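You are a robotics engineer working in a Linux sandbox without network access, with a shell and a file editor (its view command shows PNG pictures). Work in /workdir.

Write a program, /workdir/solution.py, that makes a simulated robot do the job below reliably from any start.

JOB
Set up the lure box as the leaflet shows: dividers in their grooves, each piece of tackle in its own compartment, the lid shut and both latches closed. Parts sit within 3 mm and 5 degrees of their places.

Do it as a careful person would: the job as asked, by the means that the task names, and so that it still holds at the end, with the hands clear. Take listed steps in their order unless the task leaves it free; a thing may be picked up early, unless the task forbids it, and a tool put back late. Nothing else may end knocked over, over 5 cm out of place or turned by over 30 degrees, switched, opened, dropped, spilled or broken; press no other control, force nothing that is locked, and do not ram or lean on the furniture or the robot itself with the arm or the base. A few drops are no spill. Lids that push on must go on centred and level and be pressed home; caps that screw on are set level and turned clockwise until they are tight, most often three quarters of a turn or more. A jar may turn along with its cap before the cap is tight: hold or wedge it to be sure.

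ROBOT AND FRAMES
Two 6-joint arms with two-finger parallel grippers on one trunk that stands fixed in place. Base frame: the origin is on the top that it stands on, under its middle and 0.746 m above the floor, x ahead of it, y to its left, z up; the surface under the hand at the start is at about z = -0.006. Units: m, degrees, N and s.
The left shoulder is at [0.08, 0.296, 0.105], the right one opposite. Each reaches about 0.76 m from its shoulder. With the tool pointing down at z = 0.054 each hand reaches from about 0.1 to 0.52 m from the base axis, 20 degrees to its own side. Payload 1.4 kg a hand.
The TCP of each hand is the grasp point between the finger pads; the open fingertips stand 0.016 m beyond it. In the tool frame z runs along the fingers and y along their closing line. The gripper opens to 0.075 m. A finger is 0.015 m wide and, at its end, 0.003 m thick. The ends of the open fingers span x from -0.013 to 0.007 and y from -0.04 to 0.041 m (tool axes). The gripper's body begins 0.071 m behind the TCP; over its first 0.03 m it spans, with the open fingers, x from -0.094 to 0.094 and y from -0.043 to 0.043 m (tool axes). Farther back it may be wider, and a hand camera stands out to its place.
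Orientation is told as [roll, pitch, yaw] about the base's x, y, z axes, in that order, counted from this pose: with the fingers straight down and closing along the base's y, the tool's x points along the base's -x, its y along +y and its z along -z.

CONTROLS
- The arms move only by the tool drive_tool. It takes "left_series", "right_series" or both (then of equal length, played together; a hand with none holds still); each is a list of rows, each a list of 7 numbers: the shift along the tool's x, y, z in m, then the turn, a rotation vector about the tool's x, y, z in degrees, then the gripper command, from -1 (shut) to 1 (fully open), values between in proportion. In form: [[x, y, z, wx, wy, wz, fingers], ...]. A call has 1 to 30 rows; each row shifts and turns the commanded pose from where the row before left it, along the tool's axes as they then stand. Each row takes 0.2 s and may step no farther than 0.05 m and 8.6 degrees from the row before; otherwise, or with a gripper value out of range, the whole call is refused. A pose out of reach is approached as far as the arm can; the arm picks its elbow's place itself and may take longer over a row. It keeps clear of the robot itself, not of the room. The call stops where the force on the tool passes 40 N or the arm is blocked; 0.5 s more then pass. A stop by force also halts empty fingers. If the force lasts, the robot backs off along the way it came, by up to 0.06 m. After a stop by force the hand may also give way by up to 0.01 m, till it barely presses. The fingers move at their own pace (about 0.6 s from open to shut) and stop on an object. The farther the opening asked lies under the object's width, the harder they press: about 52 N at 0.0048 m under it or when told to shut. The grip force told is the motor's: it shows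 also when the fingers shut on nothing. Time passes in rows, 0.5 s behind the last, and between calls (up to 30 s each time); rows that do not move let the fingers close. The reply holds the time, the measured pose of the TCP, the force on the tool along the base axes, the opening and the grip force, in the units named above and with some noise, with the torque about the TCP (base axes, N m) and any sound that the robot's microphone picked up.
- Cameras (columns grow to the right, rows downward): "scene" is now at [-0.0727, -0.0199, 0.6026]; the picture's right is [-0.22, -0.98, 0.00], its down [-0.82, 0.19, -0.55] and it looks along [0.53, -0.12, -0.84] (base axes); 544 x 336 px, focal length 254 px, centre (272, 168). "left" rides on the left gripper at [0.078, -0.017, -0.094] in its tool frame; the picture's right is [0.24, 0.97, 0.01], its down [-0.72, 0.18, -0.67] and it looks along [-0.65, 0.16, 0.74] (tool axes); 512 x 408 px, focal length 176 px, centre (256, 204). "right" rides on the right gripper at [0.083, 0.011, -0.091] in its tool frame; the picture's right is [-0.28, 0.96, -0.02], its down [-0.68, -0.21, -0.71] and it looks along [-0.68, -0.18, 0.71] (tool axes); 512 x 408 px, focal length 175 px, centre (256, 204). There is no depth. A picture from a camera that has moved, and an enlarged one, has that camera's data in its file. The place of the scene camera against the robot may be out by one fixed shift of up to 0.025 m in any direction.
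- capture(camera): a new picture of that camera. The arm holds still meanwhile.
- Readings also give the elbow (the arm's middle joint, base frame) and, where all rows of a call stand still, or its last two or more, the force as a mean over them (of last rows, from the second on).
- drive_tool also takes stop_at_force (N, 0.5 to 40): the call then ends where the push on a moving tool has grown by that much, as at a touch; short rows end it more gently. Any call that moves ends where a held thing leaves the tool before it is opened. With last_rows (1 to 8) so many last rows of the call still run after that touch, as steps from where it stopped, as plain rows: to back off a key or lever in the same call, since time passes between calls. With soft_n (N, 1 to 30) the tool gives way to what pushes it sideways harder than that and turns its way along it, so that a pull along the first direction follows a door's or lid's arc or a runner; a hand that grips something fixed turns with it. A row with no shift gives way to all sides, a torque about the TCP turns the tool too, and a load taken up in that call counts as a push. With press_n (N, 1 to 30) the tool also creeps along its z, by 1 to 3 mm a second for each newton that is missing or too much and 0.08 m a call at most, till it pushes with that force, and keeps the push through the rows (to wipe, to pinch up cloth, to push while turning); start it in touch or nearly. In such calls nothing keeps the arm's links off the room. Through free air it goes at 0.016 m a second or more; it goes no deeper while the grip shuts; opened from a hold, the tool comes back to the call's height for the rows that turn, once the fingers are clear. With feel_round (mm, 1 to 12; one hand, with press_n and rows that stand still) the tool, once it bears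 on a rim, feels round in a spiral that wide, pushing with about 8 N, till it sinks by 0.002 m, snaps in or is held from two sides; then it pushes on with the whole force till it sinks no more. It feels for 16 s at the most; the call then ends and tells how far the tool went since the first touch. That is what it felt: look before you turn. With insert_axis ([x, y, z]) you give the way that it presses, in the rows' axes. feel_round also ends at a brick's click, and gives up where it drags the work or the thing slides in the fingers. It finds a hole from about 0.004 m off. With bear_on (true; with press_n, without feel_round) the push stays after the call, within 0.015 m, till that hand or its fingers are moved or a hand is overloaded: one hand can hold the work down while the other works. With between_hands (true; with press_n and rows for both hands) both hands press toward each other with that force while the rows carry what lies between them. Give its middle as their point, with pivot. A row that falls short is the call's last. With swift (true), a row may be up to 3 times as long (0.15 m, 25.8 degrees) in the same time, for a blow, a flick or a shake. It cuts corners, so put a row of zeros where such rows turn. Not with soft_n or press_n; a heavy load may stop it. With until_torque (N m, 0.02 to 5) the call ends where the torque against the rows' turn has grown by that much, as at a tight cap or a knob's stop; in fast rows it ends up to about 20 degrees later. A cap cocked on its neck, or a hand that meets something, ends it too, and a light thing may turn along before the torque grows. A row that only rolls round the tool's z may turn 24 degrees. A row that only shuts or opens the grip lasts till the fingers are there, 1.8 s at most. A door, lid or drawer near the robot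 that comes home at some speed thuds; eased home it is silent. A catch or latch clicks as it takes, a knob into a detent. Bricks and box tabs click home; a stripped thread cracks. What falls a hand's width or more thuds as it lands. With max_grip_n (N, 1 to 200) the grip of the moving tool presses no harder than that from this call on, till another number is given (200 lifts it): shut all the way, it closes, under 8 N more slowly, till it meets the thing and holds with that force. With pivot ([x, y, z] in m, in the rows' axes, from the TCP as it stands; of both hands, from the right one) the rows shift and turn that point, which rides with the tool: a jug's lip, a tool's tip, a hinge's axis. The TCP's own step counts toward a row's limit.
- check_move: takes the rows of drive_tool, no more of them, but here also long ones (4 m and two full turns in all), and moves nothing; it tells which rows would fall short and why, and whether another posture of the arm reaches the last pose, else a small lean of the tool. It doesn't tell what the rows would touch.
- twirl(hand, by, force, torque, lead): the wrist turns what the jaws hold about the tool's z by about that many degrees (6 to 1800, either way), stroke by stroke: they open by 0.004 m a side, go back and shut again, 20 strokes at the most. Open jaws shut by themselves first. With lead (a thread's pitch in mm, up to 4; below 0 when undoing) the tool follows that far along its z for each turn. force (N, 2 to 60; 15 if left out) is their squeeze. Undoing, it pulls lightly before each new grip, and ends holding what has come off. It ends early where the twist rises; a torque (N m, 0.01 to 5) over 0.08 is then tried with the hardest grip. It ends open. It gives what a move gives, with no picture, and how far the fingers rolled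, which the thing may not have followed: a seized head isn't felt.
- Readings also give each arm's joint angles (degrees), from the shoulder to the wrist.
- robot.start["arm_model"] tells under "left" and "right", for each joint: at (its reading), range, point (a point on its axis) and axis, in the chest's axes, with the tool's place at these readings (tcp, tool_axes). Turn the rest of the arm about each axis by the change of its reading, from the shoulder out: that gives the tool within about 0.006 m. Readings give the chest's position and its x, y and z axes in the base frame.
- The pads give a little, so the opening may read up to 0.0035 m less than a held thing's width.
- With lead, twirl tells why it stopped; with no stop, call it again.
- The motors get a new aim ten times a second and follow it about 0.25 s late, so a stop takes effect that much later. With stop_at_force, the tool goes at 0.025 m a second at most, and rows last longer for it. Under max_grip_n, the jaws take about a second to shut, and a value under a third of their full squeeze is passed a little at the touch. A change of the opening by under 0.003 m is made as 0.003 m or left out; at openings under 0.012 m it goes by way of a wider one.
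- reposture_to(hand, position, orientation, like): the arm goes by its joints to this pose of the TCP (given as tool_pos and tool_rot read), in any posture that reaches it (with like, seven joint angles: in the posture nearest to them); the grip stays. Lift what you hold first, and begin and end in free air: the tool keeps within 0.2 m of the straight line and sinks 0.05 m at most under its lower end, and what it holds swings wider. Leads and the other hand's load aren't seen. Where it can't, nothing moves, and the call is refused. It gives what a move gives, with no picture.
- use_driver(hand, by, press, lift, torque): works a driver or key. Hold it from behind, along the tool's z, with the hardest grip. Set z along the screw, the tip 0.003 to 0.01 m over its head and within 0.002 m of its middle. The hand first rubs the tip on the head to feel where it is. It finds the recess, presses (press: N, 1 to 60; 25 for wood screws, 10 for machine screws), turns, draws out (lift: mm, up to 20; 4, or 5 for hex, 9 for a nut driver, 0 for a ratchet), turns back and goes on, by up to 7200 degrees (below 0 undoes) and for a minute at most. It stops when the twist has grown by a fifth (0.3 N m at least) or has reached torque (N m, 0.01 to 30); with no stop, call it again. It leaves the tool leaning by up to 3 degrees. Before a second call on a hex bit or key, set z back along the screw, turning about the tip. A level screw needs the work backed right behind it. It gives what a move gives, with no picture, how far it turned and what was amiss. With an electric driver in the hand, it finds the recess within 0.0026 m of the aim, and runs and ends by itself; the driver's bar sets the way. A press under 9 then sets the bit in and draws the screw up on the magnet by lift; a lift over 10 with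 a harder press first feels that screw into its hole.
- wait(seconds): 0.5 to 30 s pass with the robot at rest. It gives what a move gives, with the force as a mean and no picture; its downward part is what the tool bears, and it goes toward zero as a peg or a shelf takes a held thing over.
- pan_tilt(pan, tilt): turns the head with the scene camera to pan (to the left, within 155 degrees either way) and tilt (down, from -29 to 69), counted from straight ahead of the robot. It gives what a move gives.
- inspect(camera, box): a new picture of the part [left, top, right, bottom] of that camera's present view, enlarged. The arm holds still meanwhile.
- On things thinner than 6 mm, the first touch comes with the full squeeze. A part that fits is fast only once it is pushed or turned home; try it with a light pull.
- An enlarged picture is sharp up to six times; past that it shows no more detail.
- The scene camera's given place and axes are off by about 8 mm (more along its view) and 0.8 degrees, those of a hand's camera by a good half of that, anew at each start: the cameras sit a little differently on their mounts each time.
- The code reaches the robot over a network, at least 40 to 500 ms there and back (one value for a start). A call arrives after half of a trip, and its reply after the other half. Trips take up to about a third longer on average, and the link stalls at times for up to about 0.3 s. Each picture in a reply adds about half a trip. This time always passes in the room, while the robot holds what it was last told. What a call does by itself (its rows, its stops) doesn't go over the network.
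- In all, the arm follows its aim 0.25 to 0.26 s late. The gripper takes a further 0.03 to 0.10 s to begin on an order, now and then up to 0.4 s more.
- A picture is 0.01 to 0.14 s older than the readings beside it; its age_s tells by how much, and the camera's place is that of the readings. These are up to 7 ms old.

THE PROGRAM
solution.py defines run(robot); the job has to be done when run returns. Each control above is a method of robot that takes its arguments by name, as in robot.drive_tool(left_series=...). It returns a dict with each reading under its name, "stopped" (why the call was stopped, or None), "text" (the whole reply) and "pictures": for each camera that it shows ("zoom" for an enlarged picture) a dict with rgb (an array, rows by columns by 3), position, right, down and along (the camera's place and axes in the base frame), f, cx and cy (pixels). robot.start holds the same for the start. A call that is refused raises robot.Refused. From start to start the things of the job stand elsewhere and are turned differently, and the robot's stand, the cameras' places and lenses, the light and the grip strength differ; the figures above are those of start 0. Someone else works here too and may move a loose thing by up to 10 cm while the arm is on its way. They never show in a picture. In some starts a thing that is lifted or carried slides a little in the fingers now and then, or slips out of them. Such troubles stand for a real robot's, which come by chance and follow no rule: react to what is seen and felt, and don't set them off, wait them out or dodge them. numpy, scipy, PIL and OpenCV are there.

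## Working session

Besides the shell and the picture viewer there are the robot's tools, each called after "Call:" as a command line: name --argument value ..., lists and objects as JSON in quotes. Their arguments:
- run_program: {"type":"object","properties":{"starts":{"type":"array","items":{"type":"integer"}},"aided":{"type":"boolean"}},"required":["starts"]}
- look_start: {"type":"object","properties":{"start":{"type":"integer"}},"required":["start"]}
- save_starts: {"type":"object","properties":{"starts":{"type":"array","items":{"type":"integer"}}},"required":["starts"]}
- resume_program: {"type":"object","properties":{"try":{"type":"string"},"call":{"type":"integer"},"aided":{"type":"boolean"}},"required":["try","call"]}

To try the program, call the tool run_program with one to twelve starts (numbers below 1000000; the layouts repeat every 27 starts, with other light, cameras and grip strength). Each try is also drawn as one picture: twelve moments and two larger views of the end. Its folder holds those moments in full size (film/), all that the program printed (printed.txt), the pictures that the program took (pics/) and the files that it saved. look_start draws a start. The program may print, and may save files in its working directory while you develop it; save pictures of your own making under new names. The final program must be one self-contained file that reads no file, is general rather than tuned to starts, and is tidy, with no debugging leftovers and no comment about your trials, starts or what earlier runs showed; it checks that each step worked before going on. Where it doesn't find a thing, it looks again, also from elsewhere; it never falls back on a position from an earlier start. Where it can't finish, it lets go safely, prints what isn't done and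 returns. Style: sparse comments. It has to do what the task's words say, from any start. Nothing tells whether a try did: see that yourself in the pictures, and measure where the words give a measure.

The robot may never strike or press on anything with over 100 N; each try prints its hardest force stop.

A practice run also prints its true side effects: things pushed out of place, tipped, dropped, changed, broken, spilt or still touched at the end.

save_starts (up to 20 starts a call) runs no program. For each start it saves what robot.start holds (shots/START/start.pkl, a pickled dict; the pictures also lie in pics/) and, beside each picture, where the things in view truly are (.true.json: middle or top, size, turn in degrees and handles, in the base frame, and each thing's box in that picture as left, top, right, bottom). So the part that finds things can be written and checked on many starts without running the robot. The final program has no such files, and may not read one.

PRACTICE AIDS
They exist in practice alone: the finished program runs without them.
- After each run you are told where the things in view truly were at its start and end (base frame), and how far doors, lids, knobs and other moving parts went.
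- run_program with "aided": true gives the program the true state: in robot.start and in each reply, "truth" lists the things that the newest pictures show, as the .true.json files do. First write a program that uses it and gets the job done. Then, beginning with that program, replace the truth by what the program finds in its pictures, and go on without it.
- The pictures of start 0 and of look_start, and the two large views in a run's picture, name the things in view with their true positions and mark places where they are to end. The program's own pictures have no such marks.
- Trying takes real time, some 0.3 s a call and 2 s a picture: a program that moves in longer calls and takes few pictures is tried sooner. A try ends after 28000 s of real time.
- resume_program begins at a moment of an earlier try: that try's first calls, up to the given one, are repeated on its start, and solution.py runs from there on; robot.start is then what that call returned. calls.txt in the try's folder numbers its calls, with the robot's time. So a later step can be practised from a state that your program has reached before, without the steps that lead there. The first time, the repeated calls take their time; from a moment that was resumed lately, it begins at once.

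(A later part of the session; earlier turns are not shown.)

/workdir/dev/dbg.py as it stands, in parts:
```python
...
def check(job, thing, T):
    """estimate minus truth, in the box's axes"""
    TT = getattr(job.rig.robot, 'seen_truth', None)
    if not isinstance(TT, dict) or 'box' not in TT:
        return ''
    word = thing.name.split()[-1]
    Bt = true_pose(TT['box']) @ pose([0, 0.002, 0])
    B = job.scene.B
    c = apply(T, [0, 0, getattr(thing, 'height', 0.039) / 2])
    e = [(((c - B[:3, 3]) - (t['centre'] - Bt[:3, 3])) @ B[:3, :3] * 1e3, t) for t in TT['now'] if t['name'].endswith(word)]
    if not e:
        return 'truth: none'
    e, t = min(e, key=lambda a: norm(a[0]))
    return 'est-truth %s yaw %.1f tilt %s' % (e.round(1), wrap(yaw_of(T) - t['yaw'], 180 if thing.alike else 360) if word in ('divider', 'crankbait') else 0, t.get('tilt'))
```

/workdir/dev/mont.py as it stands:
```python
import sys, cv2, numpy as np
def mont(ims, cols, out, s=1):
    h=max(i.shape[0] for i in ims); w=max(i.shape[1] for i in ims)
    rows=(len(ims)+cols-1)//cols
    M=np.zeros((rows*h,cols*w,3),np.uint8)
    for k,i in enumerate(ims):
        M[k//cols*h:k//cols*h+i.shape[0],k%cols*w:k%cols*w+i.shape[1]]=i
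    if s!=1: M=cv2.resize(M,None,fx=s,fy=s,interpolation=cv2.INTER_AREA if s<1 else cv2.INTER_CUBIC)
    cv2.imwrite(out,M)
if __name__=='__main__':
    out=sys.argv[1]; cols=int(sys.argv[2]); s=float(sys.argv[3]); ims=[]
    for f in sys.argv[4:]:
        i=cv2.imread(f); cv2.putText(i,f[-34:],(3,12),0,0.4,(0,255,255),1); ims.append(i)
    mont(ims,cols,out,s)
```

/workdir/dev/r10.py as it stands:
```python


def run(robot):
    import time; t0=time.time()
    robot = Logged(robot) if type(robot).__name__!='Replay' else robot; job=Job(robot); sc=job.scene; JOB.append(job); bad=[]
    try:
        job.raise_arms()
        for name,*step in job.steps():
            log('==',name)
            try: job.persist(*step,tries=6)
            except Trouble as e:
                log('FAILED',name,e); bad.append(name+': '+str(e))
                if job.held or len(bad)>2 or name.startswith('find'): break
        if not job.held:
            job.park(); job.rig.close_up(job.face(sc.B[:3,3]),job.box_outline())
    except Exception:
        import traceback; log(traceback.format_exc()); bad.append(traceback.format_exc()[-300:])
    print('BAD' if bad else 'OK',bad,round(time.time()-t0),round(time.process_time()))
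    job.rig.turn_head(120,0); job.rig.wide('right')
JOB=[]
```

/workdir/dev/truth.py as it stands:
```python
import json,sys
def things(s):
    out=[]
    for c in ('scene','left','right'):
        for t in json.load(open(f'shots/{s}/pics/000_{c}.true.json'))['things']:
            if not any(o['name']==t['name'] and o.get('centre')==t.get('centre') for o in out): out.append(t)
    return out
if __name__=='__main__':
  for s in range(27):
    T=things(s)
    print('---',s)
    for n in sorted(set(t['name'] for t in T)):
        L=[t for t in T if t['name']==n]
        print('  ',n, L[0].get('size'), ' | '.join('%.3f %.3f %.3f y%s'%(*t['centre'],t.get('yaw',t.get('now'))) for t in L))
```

Call:
run_program --starts '[108,119]' --aided true

```text
start 108: the program ran to its end; ended at 531 s after 390 calls; force stops 0; side effects: tb bobber yellow is still touched; picture: runs/028_start108/film.png
truly, at the start (base frame, m): lure box middle [0.358, -0.045, 0.013], turned 4.0 degrees; divider middle [0.463, -0.333, 0.016], turned -30.0 degrees; divider middle [0.492, -0.35, 0.016], turned -30.0 degrees; divider middle [0.522, -0.367, 0.016], turned -30.0 degrees; divider middle [0.551, -0.384, 0.016], turned -30.0 degrees; divider middle [0.581, -0.401, 0.016], turned -30.0 degrees; divider middle [0.621, -0.397, 0.016], turned -29.0 degrees; round bobber middle [0.33, -0.441, 0.008], turned -35.0 degrees; split shot tub middle [0.531, -0.217, 0.005], turned -176.0 degrees; round bobber middle [0.707, -0.245, 0.008], turned 85.0 degrees; swivel tub middle [0.627, -0.259, 0.005], turned 138.0 degrees; leader spool middle [0.226, -0.245, 0.0], turned -155.0 degrees; small crankbait middle [0.168, 0.064, 0.0], turned -3.0 degrees; small crankbait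 middle [0.096, 0.1, 0.0], turned -145.0 degrees; small crankbait middle [0.101, -0.046, 0.0], turned 1.0 degrees; lure box lid middle [0.348, 0.102, 0.102], turned to 130.0 degrees (shut 0.0, open 130.0)
truly, at the end (base frame, m): lure box middle [0.356, -0.043, 0.013], turned 4.0 degrees; round bobber middle [0.685, -0.246, 0.032], turned 85.0 degrees; swivel tub middle [0.627, -0.259, 0.005], turned 138.0 degrees; leaflet middle [0.787, -0.142, 0.123], turned -29.0 degrees; lure box lid middle [0.346, 0.104, 0.102], turned to 130.0 degrees (shut 0.0, open 130.0)
truly, parts that move: lure box lid turns from 0 (shut) to 130 (open) degrees: 130 at the start, 130 to 130 on the way, 130 at the end; left lure box latch turns from 0 (shut) to 70 (open) degrees: 70 at the start, 70 to 70 on the way, 70 at the end; right lure box latch turns from 0 (shut) to 70 (open) degrees: 70 at the start, 70 to 70 on the way, 70 at the end
BAD ['stow the yellow bobber: there is no free way for the right arm'] 604 46

start 119: the program ran to its end; ended at 1056 s after 1003 calls; force stops 0; side effects: none; picture: runs/028_start119/film.png
truly, at the start (base frame, m): lure box middle [0.436, -0.202, 0.018], turned -4.0 degrees; divider middle [0.316, -0.39, 0.021], turned -133.0 degrees; divider middle [0.293, -0.415, 0.021], turned -133.0 degrees; divider middle [0.27, -0.44, 0.021], turned -133.0 degrees; divider middle [0.246, -0.464, 0.021], turned -133.0 degrees; divider middle [0.223, -0.489, 0.021], turned -133.0 degrees; divider middle [0.2, -0.514, 0.021], turned -133.0 degrees; round bobber middle [0.192, -0.647, 0.013], turned -99.0 degrees; split shot tub middle [0.129, -0.4, 0.01], turned 152.0 degrees; round bobber middle [0.195, -0.082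, 0.013], turned 99.0 degrees; swivel tub middle [0.339, -0.47, 0.01], turned -171.0 degrees; leader spool middle [0.427, -0.427, 0.005], turned 111.0 degrees; small crankbait middle [0.39, -0.025, 0.005], turned 112.0 degrees; small crankbait middle [0.318, 0.001, 0.005], turned -76.0 degrees; small crankbait middle [0.278, 0.074, 0.005], turned -115.0 degrees; lead weight middle [0.388, 0.344, 0.007], turned -108.0 degrees
truly, at the end (base frame, m): lure box middle [0.455, -0.27, 0.018], turned -4.0 degrees; divider middle [0.364, -0.302, 0.019], turned -4.0 degrees; divider middle [0.503, -0.228, 0.019], turned 176.0 degrees; divider middle [0.415, -0.221, 0.019], turned 176.0 degrees; divider middle [0.408, -0.305, 0.019], turned -4.0 degrees; divider middle [0.496, -0.312, 0.019], turned 176.0 degrees; divider middle [0.452, -0.308, 0.019], turned -4.0 degrees; round bobber middle [0.343, -0.298, 0.017], turned -106.0 degrees; split shot tub middle [0.387, -0.305, 0.014], turned 148.0 degrees; round bobber middle [0.43, -0.305, 0.017], turned 96.0 degrees; swivel tub middle [0.474, -0.311, 0.014], turned -175.0 degrees; leader spool middle [0.541, -0.316, 0.009], turned 17.0 degrees; small crankbait middle [0.39, -0.025, 0.005], turned 112.0 degrees; pine post middle [-0.404, -0.583, 0.013], turned 166.0 degrees; slotted block middle [0.359, 0.274, 0.005], turned -70.0 degrees; lead weight middle [0.388, 0.344, 0.007], turned -108.0 degrees
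truly, parts that move: left lure box latch turns from 0 (shut) to 70 (open) degrees: 70 at the start, 70 to 70 on the way, 70 at the end; right lure box latch turns from 0 (shut) to 70 (open) degrees: 70 at the start, 70 to 70 on the way, 70 at the end; lure box lid turns from 0 (shut) to 130 (open) degrees: 130 at the start, 130 to 130 on the way, 130 at the end
BAD ['stow the red bobber: the red bobber is not to be seen', 'stow the split shot tub: the fingers missed the split shot tub', 'stow the orange crankbait: the left hand gets no good view of the box'] 1122 71
```

```bash
cd /workdir; grep -v -E " (go|box|down|cal) " runs/028_start108/out.txt | cut -c1-170 | head -130
```

```text
46 57 found red bobber [ 0.333 -0.441 -0.006] 0.000 1.000 0.615
46 57 found split shot tub [ 0.531 -0.215 -0.006] 0.000 1.000 0.698
46 57 found yellow bobber [ 0.71  -0.243 -0.006] 0.000 0.980 0.602
46 57 found swivel tub [ 0.628 -0.256 -0.006] 0.000 0.989 0.650
46 57 found leader spool [ 0.228 -0.246 -0.006] 0.000 0.922 0.601
46 57 found orange crankbait [ 0.169  0.066 -0.006] -2.557 1.000 0.490
46 57 found blue crankbait [ 0.095  0.095 -0.006] -144.659 0.992 0.459
46 57 found white crankbait [ 0.103 -0.046 -0.006] 0.141 0.942 0.550
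46 57 rack [ 0.54  -0.374 -0.006] -29.329 0.478
48 62 == fit divider 1
48 62 plan divider 13.041 14.000 15.745
51 67 take divider 13.041 right (0, 0, 270) 13.041 moved [-1.9  0.6  0.   0.   0.   0. ] est-truth [3.  0.1 0.5] yaw 0.7 tilt 3
55 73 gripped None 0.001 1.500 [-4.1, -0.6, 2.9]
63 83 held 0.593 [-0.2  1.1 -0.4  0.6  0.1  0.2] est-truth [ 0.1 -1.8  0.6] yaw 1.0 tilt 0
68 89 hover 0.001
72 96 home [-0.36  -0.715  1.129] [-0.9, 1.8, 6.8]
73 98 set [0.276 0.076 1.43 ]
77 102 seat divider 0.712 [ 0.2  0.   0.1 -0.1  0.2 -0.3] est-truth [ 0.6 -1.7 -0.4] yaw 0.4 tilt 0
77 102 == fit divider 2
77 102 plan divider 13.041 14.000 15.745
80 106 take divider 13.041 right (0, 0, 90) 13.041 moved [-5.9  6.   0.   0.   0.  -0.2] est-truth [1.9 7.2 0.4] yaw 0.5 tilt 3
85 113 gripped None 0.002 1.500 [0.7, 1.2, 0.2]
92 120 held 0.587 [ 0.1 -7.4  1.5 -0.  -0.1  0.1] est-truth [ 0.3 -1.5  1.1] yaw 0.6 tilt 0
97 126 hover 0.001
101 133 home [0.162 0.099 1.527] [1.2, 2.7, 9.3]
102 134 set [0.196 0.123 1.557]
106 139 seat divider 0.705 [ 0.3  0.1  0.5  0.1  0.2 -0.1] est-truth [ 0.6 -1.1  0. ] yaw 0.5 tilt 0
106 139 == fit divider 3
106 139 plan divider 12.722 14.000 15.394
110 148 take divider 12.722 right (0, 0, 270) 12.769 moved [-0.9 -0.3  0.   0.   0.  -0.1] est-truth [ 7.5 -3.3  0.4] yaw 0.7 tilt 7
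114 154 gripped None 0.001 1.500 [-11.9, 1.9, 0.3]
122 166 held 0.570 [ 0.1 -0.5 -0.6 -0.3  0.2 -0.1] est-truth [ 0.9 -0.8  0.2] yaw 0.2 tilt 0
125 169 hover 0.000
129 176 home [0.128 0.499 0.34 ] [2.2, 1.4, 6.2]
130 179 set [0.079 0.539 0.564]
134 182 seat divider 0.660 [ 0.2  0.1  0.7 -0.1  0.   0.1] est-truth [ 0.2 -1.5  0.2] yaw 0.6 tilt 0
134 182 == fit divider 4
134 182 plan divider 11.515 14.000 14.014
137 192 found red bobber [ 0.327 -0.442 -0.006] 0.000 0.667 0.392
138 192 take divider 11.515 right (10, 0, 270) 10.459 moved [ 1.7  3.9  0.   0.   0.  -0.2] est-truth [6.1 3.3 0.3] yaw 0.5 tilt 7
143 198 gripped None 0.001 1.500 [-2.9, 0.7, 1.4]
150 205 held 0.499 [-1.1 -3.2 -0.1 -0.   0.2  0. ] est-truth [-1.3 -0.5  2. ] yaw 0.4 tilt 0
155 210 hover 0.001
159 216 home [-1.217  1.011  2.496] [2.9, 1.0, 8.9]
160 218 set [-0.937  0.978  2.636]
164 222 seat divider 0.677 [ 0.1  0.  -0.1 -0.1  0.1 -0.1] est-truth [ 0.1 -1.1 -0.6] yaw 0.4 tilt 0
164 222 == fit divider 5
164 222 plan divider 10.342 13.760 -inf
172 231 SLIDE rack 8.350 [-21.8 -12.2   0.    0.    0.  -15. ] (-8, 0, 0) 10.682 []
174 242 rack [ 0.54  -0.377 -0.006] -29.848 0.567
174 242 take rack 10.682 right (-8, 0, 0) 8.698 moved [ 1.  -2.3  0.   0.   0.  -0.5] truth: none
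179 249 gripped None 0.003 59.400 [-6.2, 2.2, -0.4]
180 253 slid [ 2.9  0.5  2.3 -0.1  0.  -0.1] [11.7, -0.8, 0.3]
183 256 rack [ 0.515 -0.372 -0.006] -43.854 0.564
183 256 after [-1.9  1.   0.1  0.   0.   0.5]
183 256 plan divider 10.453 13.760 12.832
186 262 take divider 10.453 right (-22, 0, 90) 10.453 moved [ 0.3 -1.  -0.   0.   0.  -0.2] est-truth [ 1.7 -0.6  0.5] yaw -0.0 tilt 0
191 268 gripped None 0.001 1.500 [-9.7, 4.1, 0.6]
198 276 held 0.551 [-0.5  0.3 -0.4  0.1  0.4  0.1] est-truth [-0.7 -1.4  1.7] yaw 1.0 tilt 1
203 281 hover 0.001
210 286 held 0.575 [ 0.1 -0.1 -0.3 -0.3  0.1 -0. ] est-truth [-1.3 -1.8  1.5] yaw 0.8 tilt 1
215 291 hover 0.002
219 298 home [-0.069  0.54   1.143] [0.2, 0.4, 8.6]
220 299 set [-0.014  0.585  1.203]
224 303 seat divider 0.734 [ 0.6  0.   1.7 -0.   0.4 -0.1] est-truth [ 0.3 -2.7  1.2] yaw 0.4 tilt 0
224 303 plan divider 13.819 13.760 16.512
227 305 seat divider 0.712 [ 0.4  0.1  1.8 -0.1  0.3  0. ] est-truth [ 0.1 -2.6  1.3] yaw 0.4 tilt 0
227 305 take divider 13.760 right (-8, 0, 90) 13.760 moved [ 0.2  0.1  0.  -0.1 -0.1 -0. ] est-truth [ 0.1 -2.6  1.3] yaw 0.4 tilt 0
232 312 gripped None 0.002 1.500 [1.2, 1.8, 0.3]
238 315 held 0.560 [ 0.4 -0.5  0.1 -1.1  0.3 -0.2] est-truth [ 0.6 -2.6 -0.5] yaw 0.1 tilt 0
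243 320 hover 0.001
247 328 home [-0.044  0.284  0.332] [5.3, 5.0, 3.6]
248 330 set [0.202 0.704 0.095]
252 334 seat divider 0.722 [ 0.5 -0.   0.7  0.1  0.5  0.3] est-truth [ 0.4 -1.6  0.2] yaw 0.5 tilt 0
252 334 == fit divider 6
252 334 plan divider 10.128 13.550 11.429
255 340 take divider 9.220 right (-36, 0, 90) 9.220 moved [-1.5  2.4 -0.   0.   0.  -0.2] est-truth [5.1 3.  0.6] yaw 1.4 tilt 3
260 346 gripped None 0.003 1.500 [-7.3, 1.3, 0.5]
267 354 held 0.526 [ 0.  -2.4  0.9  0.1  0.2 -0.1] est-truth [ 0.7 -0.9 -0.8] yaw 0.2 tilt 0
272 359 hover 0.001
276 367 home [ 0.193  0.501 -1.091] [1.8, 0.4, 7.5]
277 369 set [ 0.24   0.544 -0.527]
281 373 seat divider 0.612 [-0.3 -0.   2.7 -0.4  0.1 -0.1] est-truth [ 0.2 -1.   2.2] yaw 0.2 tilt 0
281 373 plan divider 13.550 13.550 16.260
284 375 seat divider 0.717 [ 0.3 -0.1  2.  -0.4 -0.  -0.1] est-truth [ 0.8 -1.1  1.5] yaw 0.2 tilt 0
284 375 take divider 13.550 right (-15, 0, 90) 13.550 moved [ 0.3 -0.3 -0.6 -0.  -0.1 -0. ] est-truth [ 0.8 -1.1  1.5] yaw 0.2 tilt 0
289 382 gripped None 0.001 1.500 [-2.9, -0.2, -2.5]
295 385 held 0.569 [-0.2  0.4  0.8  0.   0.3 -0.1] est-truth [-0.9 -1.3  0.6] yaw 0.1 tilt 0
300 390 hover 0.004
304 397 home [-0.814  0.021  1.183] [3.2, 4.5, 8.1]
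305 398 set [-0.611  0.182  1.41 ]
309 403 seat divider 0.711 [ 0.3  0.   1.1 -0.   0.3 -0. ] est-truth [ 0.8 -2.   0.6] yaw 0.4 tilt 0
309 403 == stow the red bobber
309 403 plan red bobber 14.000 11.558 14.069
312 410 sight 0.515
312 410 take red bobber 13.550 right (-15, 0, 0) 13.550 moved [ 5.3  1.5 -0.5  0.   0.   0. ] est-truth [ 3.9 -1.2 -0.5] yaw 0.0 tilt 0
317 418 gripped None 0.003 29.800 [-5.0, 1.7, 0.6]
324 426 held 0.369 [ 2.2 -0.3  1.6  0.   0.   0. ] est-truth [ 0.6 -2.6 -0.7] yaw 0.0 tilt 0
328 430 hover 0.000
335 441 set [-0.51   0.461  0.649]
339 444 seat red bobber 0.609 [-0.7  1.1 -0.   0.   0.   0. ] est-truth [ 0.9 -3.2 -1. ] yaw 0.0 tilt 0
339 444 == stow the split shot tub
339 444 plan split shot tub 13.792 13.550 16.260
342 449 sight 0.551
342 449 take split shot tub 13.550 right (-15, 0, 0) 13.550 moved [-0.9  0.3 -1.4  0.   0.   0. ] est-truth [ 0.8  0.  -1.6] yaw 0.0 tilt 0
347 456 gripped None 0.003 30.500 [2.2, -0.8, 0.8]
354 463 held 0.728 [0.5 0.6 2.9 0.  0.  0. ] est-truth [ 0.4 -2.7  0.6] yaw 0.0 tilt 0
359 469 hover 0.001
366 479 set [-1.43   2.608  1.741]
370 483 seat split shot tub 0.670 [0.5 1.5 0.  0.  0.  0. ] est-truth [ 1.4 -2.2 -1. ] yaw 0.0 tilt 0
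370 483 == stow the yellow bobber
370 483 plan yellow bobber 12.740 9.529 -inf
378 495 stopover 10.127 [ 0.28   0.26  -0.006]
382 505 sight 0.414
382 505 take yellow bobber 12.740 right (-42, 0, 0) 11.663 moved [-2.3  0.7 -1.4  0.   0.   0. ] est-truth [ 0.2  2.7 -1.6] yaw 0.0 tilt 0
386 511 gripped None 0.000 29.500 [-4.3, -0.4, 1.0]
387 514 TROUBLE there is no free way for the right arm
387 514 plan yellow bobber 12.740 9.529 -inf
387 514 stopover 10.127 [ 0.28   0.26  -0.006]
387 514 TROUBLE there is no free way for the right arm
387 514 plan yellow bobber 12.740 9.529 -inf
387 514 stopover 10.127 [ 0.28   0.26  -0.006]
387 514 TROUBLE there is no free way for the right arm
387 514 plan yellow bobber 12.740 9.529 -inf
387 514 stopover 10.127 [ 0.28   0.26  -0.006]
387 514 TROUBLE there is no free way for the right arm
387 514 plan yellow bobber 12.740 9.529 -inf
387 514 stopover 10.127 [ 0.28   0.26  -0.006]
387 514 TROUBLE there is no free way for the right arm
387 514 plan yellow bobber 12.740 9.529 -inf
```

```bash
cd /workdir && sed -i 's/pose(\[0, 0.002, 0\])/pose([0, 0.0035, 0])/' dev/dbg.py; sed -n '/== stow the red/,$p' runs/028_start119/out.txt | grep -v -E " (go|box|down) " | cut -c1-150 | head -120
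```

```text
270 317 == stow the red bobber
328 360 TROUBLE the red bobber is not to be seen
384 408 found red bobber [ 0.194 -0.646 -0.002] 0.000 0.876 0.701
386 410 plan red bobber 14.000 13.550 16.260
389 414 sight 0.555
389 414 take red bobber 13.550 right (-15, 0, 0) 13.550 moved [-1.  -0.8 -0.2  0.   0.   0. ] est-truth [ 0.7 -1.3 -0.2] yaw 0.0 tilt 0
394 421 gripped None 0.002 29.400 [-1.3, 5.8, 0.3]
401 430 held 0.268 [ 3.6 -0.3  0.7  0.   0.   0. ] est-truth [ 2.4 -2.1 -1.3] yaw 0.0 tilt 0
403 433 hover 0.000
410 444 set [1.571 2.041 1.201]
414 447 seat red bobber 0.520 [-0.1  2.6  0.   0.   0.   0. ] est-truth [ 1.  -1.5 -1. ] yaw 0.0 tilt 0
414 447 plan red bobber 13.550 13.550 16.260
417 450 seat red bobber 0.616 [-0.5  2.7  0.   0.   0.   0. ] est-truth [ 0.6 -1.4 -1. ] yaw 0.0 tilt 0
417 450 take red bobber 13.550 right (-15, 0, 0) 13.550 moved [-0.3  0.   0.   0.   0.  -0. ] est-truth [ 0.6 -1.4 -1. ] yaw 0.0 tilt 0
422 458 gripped None 0.002 29.400 [0.5, 1.2, 0.2]
428 460 held 0.269 [ 1.2 -0.1 -1.1  0.   0.   0. ] est-truth [ 2.7 -1.6 -1.2] yaw 0.0 tilt 1
433 465 hover 0.002
440 476 set [-0.135  0.128 -1.245]
444 479 seat red bobber 0.551 [-2.   0.6  0.   0.   0.   0. ] est-truth [ 0.9 -1.3 -1. ] yaw 0.0 tilt 0
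444 479 plan red bobber 9.920 13.550 12.267
447 482 seat red bobber 0.591 [-2.3  0.6  0.   0.   0.  -0. ] est-truth [ 0.7 -1.5 -1. ] yaw 0.0 tilt 0
447 482 take red bobber 9.920 right (-15, 0, 0) 9.269 moved [-0.2  0.1  0.   0.   0.   0. ] est-truth [ 0.7 -1.5 -1. ] yaw 0.0 tilt 0
452 489 gripped None 0.001 29.400 [4.4, 2.1, 0.1]
458 492 held 0.253 [0.9 0.  1.  0.  0.  0. ] est-truth [ 0.9 -2.  -0.8] yaw 0.0 tilt 0
462 496 hover 0.001
469 507 set [1.228 2.168 0.926]
473 511 seat red bobber 0.526 [1.9 2.6 0.  0.  0.  0. ] est-truth [ 1.  -1.9 -1. ] yaw 0.0 tilt 0
473 511 plan red bobber 10.403 13.550 12.799
476 513 seat red bobber 0.569 [ 1.8  2.6 -0.   0.   0.  -0. ] est-truth [ 0.8 -1.5 -1. ] yaw 0.0 tilt 0
476 513 take red bobber 10.403 right (-15, 0, 0) 10.524 moved [-0.1  0.   0.   0.   0.  -0.2] est-truth [ 0.8 -1.5 -1. ] yaw 0.0 tilt 0
480 520 gripped None 0.001 29.400 [2.4, 2.2, 0.6]
486 522 held 0.265 [ 2.4 -0.4  0.3  0.   0.   0. ] est-truth [ 3.  -2.2 -1.1] yaw 0.0 tilt 0
491 528 hover 0.001
498 538 set [0.889 0.467 0.649]
502 541 seat red bobber 0.516 [-1.4  1.2  0.   0.   0.   0. ] est-truth [ 0.6 -1.9 -1. ] yaw 0.0 tilt 0
502 541 plan red bobber 11.610 13.550 14.126
505 544 seat red bobber 0.611 [-1.4  1.2  0.   0.   0.   0. ] est-truth [ 0.6 -1.8 -1. ] yaw 0.0 tilt 0
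505 544 take red bobber 11.610 right (-15, 0, 0) 11.517 moved [-0.4 -0.   0.   0.   0.  -0. ] est-truth [ 0.6 -1.8 -1. ] yaw 0.0 tilt 0
510 552 gripped None 0.001 29.400 [-0.3, 0.2, 1.7]
516 554 held 0.274 [0.3 0.1 1.5 0.  0.  0. ] est-truth [ 1.  -1.8 -0.9] yaw 0.0 tilt 0
521 560 hover 0.002
528 571 set [2.512 1.357 0.093]
532 575 seat red bobber 0.525 [2.5 1.6 0.  0.  0.  0. ] est-truth [ 0.5 -1.7 -1. ] yaw 0.0 tilt 0
532 575 FAILED stow the red bobber the red bobber is not to be seen
532 575 == stow the split shot tub
532 575 plan split shot tub 11.162 13.550 11.085
536 582 sight 0.644
536 582 take split shot tub 8.845 right (-15, 0, 210) 8.757 moved [-0.2  0.9 -0.1  0.   0.   0. ] est-truth [-0.3 -2.3 -0.4] yaw 0.0 tilt 0
537 582 BARRED right hand would fall short: row 3, 4, 5, 6 (row 3: the arm would meet the robot's body; short by 0.005 m and 0.0 degrees; no clear pos
537 582 gripped it would meet the robot inf 46.400 [3.1, -1.8, 1.7]
540 584 TROUBLE the fingers missed the split shot tub
540 584 plan split shot tub 10.890 13.550 10.625
544 586 sight 0.643
544 586 take split shot tub 8.513 right (-22, 0, 210) 8.481 moved [-0.2  0.5  0.3  0.   0.   0. ] est-truth [-0.6 -1.8 -0. ] yaw 0.0 tilt 0
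545 586 BARRED right hand would fall short: row 5, 6, 7 (row 5: the arm would meet the robot's body; short by 0.008 m and 0.0 degrees; no clear postur
545 586 gripped it would meet the robot inf 46.400 [-4.3, 0.3, -3.0]
548 588 TROUBLE the fingers missed the split shot tub
548 588 plan split shot tub 10.841 13.550 10.320
554 596 sight 0.648
554 596 take split shot tub 8.150 right (-15, 0, 30) 8.674 moved [ 1.4 -0.3 -0.9  0.   0.   0. ] est-truth [ 0.8 -2.  -0.9] yaw 0.0 tilt 0
555 596 BARRED right hand would fall short: row 4, 5 (row 4: the arm would meet the robot's body; short by 0.007 m and 0.0 degrees; no clear posture r
555 596 gripped it would meet the robot inf 46.400 [2.7, -1.0, 2.5]
558 598 TROUBLE the fingers missed the split shot tub
558 598 plan split shot tub 11.363 13.550 10.507
561 600 found orange crankbait [ 0.381  0.002 -0.002] -123.966 0.663 0.196
562 600 sight 0.662
562 600 take split shot tub 8.406 right (-22, 0, 30) 8.480 moved [0.1 0.4 0.1 0.  0.  0. ] est-truth [ 0.9 -1.6 -0.8] yaw 0.0 tilt 0
563 600 BARRED right hand would fall short: row 4, 5, 6 (row 4: the arm would meet the robot's body; short by 0.006 m and 0.0 degrees; no clear postur
563 600 gripped it would meet the robot inf 46.400 [1.8, 4.4, -3.7]
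566 602 TROUBLE the fingers missed the split shot tub
566 602 plan split shot tub 11.431 13.550 10.387
572 610 sight 0.640
572 610 take split shot tub 8.211 right (-15, 0, 210) 7.988 moved [-1.  -1.3  0.3  0.   0.   0. ] est-truth [ 0.  -3.  -0.5] yaw 0.0 tilt 0
573 610 BARRED right hand would fall short: row 4, 5, 6 (row 4: the arm would meet the robot's body; short by 0.008 m and 0.0 degrees; no clear postur
573 610 gripped it would meet the robot inf 46.400 [1.0, -2.5, 2.6]
576 613 TROUBLE the fingers missed the split shot tub
576 613 plan split shot tub 11.070 13.550 10.083
580 620 sight 0.694
580 620 take split shot tub 10.087 right (-8, 0, 0) 9.921 moved [ 0.2  0.7 -0.7  0.   0.   0. ] est-truth [ 0.1 -2.3 -1.2] yaw 0.0 tilt 0
586 626 gripped None 0.001 30.500 [-0.3, 1.8, 2.9]
594 634 held 0.664 [ 0.9  0.1 -0.8  0.   0.   0. ] est-truth [ 0.1 -2.1 -0.4] yaw 0.0 tilt 0
599 640 hover 0.000
604 647 set [0.905 0.001 2.041]
608 651 seat split shot tub 0.648 [ 1.9 -2.  -0.   0.   0.   0. ] est-truth [ 1.  -1.7 -1. ] yaw 0.0 tilt 0
608 651 FAILED stow the split shot tub the fingers missed the split shot tub
608 651 == stow the yellow bobber
608 651 plan yellow bobber 14.000 10.909 13.354
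610 660 found blue crankbait [ 0.332  0.009 -0.002] -50.290 0.644 0.328
610 660 found white crankbait [ 0.287  0.075 -0.002] -115.215 0.781 0.373
611 660 sight 0.600
611 660 take yellow bobber 13.550 right (-15, 0, 0) 13.550 moved [ 1.3 -1.  -0.2  0.   0.   0. ] est-truth [ 0.8 -3.2 -0.5] yaw 0.0 tilt 0
618 668 gripped None 0.002 29.400 [0.5, 3.1, 0.4]
626 678 held 0.329 [ 3.5 -0.5 -0.1  0.   0.   0. ] est-truth [ 2.2 -2.8 -1.1] yaw 0.0 tilt 1
631 684 hover 0.003
638 694 set [2.488 1.022 2.361]
642 698 seat yellow bobber 0.608 [ 0.4  2.1 -0.   0.   0.   0. ] est-truth [ 0.7 -1.9 -1. ] yaw 0.0 tilt 0
642 698 plan yellow bobber 9.814 10.909 11.887
645 701 seat yellow bobber 0.714 [ 0.2  2.1 -0.   0.   0.   0. ] est-truth [ 0.6 -1.9 -1. ] yaw 0.0 tilt 0
645 701 take yellow bobber 9.814 right (-15, 0, 0) 10.276 moved [0.  0.  0.  0.  0.  0.1] est-truth [ 0.6 -1.9 -1. ] yaw 0.0 tilt 0
650 708 gripped None 0.003 29.400 [6.7, 1.4, 2.0]
656 711 held 0.300 [ 2.8 -0.2  2.   0.   0.   0. ] est-truth [ 2.9 -1.8 -1.3] yaw 0.0 tilt 0
659 714 hover 0.001
666 724 set [0.098 0.064 2.015]
670 727 seat yellow bobber 0.597 [-2.5  0.6 -0.   0.   0.   0. ] est-truth [ 0.7 -1.2 -1. ] yaw 0.0 tilt 0
670 727 plan yellow bobber 8.024 10.909 9.648
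673 730 seat yellow bobber 0.700 [-2.6  0.5  0.   0.   0.   0. ] est-truth [ 0.6 -1.2 -1. ] yaw 0.0 tilt 0
673 730 take yellow bobber 7.780 right (-15, 0, 0) 7.519 moved [-0.1 -0.   0.   0.   0.   0. ] est-truth [ 0.6 -1.2 -1. ] yaw 0.0 tilt 0
678 737 gripped None 0.002 29.400 [3.9, 1.0, 0.4]
684 740 held 0.334 [ 2.  -0.4  0.5  0.   0.   0. ] est-truth [ 2.8 -2.2 -1.3] yaw 0.0 tilt 0
686 742 hover 0.000
693 751 set [2.041 0.778 5.034]
697 755 seat yellow bobber 0.646 [-0.3  1.5 -0.   0.   0.   0. ] est-truth [ 0.  -1.4 -1. ] yaw 0.0 tilt 0
697 755 == stow the swivel tub
697 755 plan swivel tub 14.000 13.550 16.260
700 759 sight 0.716
700 759 take swivel tub 13.550 right (-15, 0, 0) 13.550 moved [ 1.1  0.5 -0.8  0.   0.   0. ] est-truth [ 0.5 -1.  -1.1] yaw 0.0 tilt 0
704 765 gripped None 0.001 30.500 [2.0, -0.3, 3.0]
711 772 held 0.585 [-1.8  0.4  1.8  0.   0.   0. ] est-truth [-0.6 -1.7  1. ] yaw 0.0 tilt 0
716 777 hover 0.001
721 785 set [-0.227 -0.105  1.792]
```

```bash
cd /workdir; wc -l dev/p*.py dev/dbg.py dev/logwrap.py dev/r10.py dev/lib.py
```

```text
   166 dev/p0_core.py
    92 dev/p1_body.py
    91 dev/p2_see.py
   150 dev/p3_lines.py
   397 dev/p4_rig.py
   197 dev/p5_find.py
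    82 dev/p5_match.py
   314 dev/p6_scene.py
   219 dev/p7_plan.py
   553 dev/p8_job.py
    38 dev/probe2.py
    35 dev/dbg.py
    35 dev/logwrap.py
    20 dev/r10.py
   119 dev/lib.py
  2508 total
```

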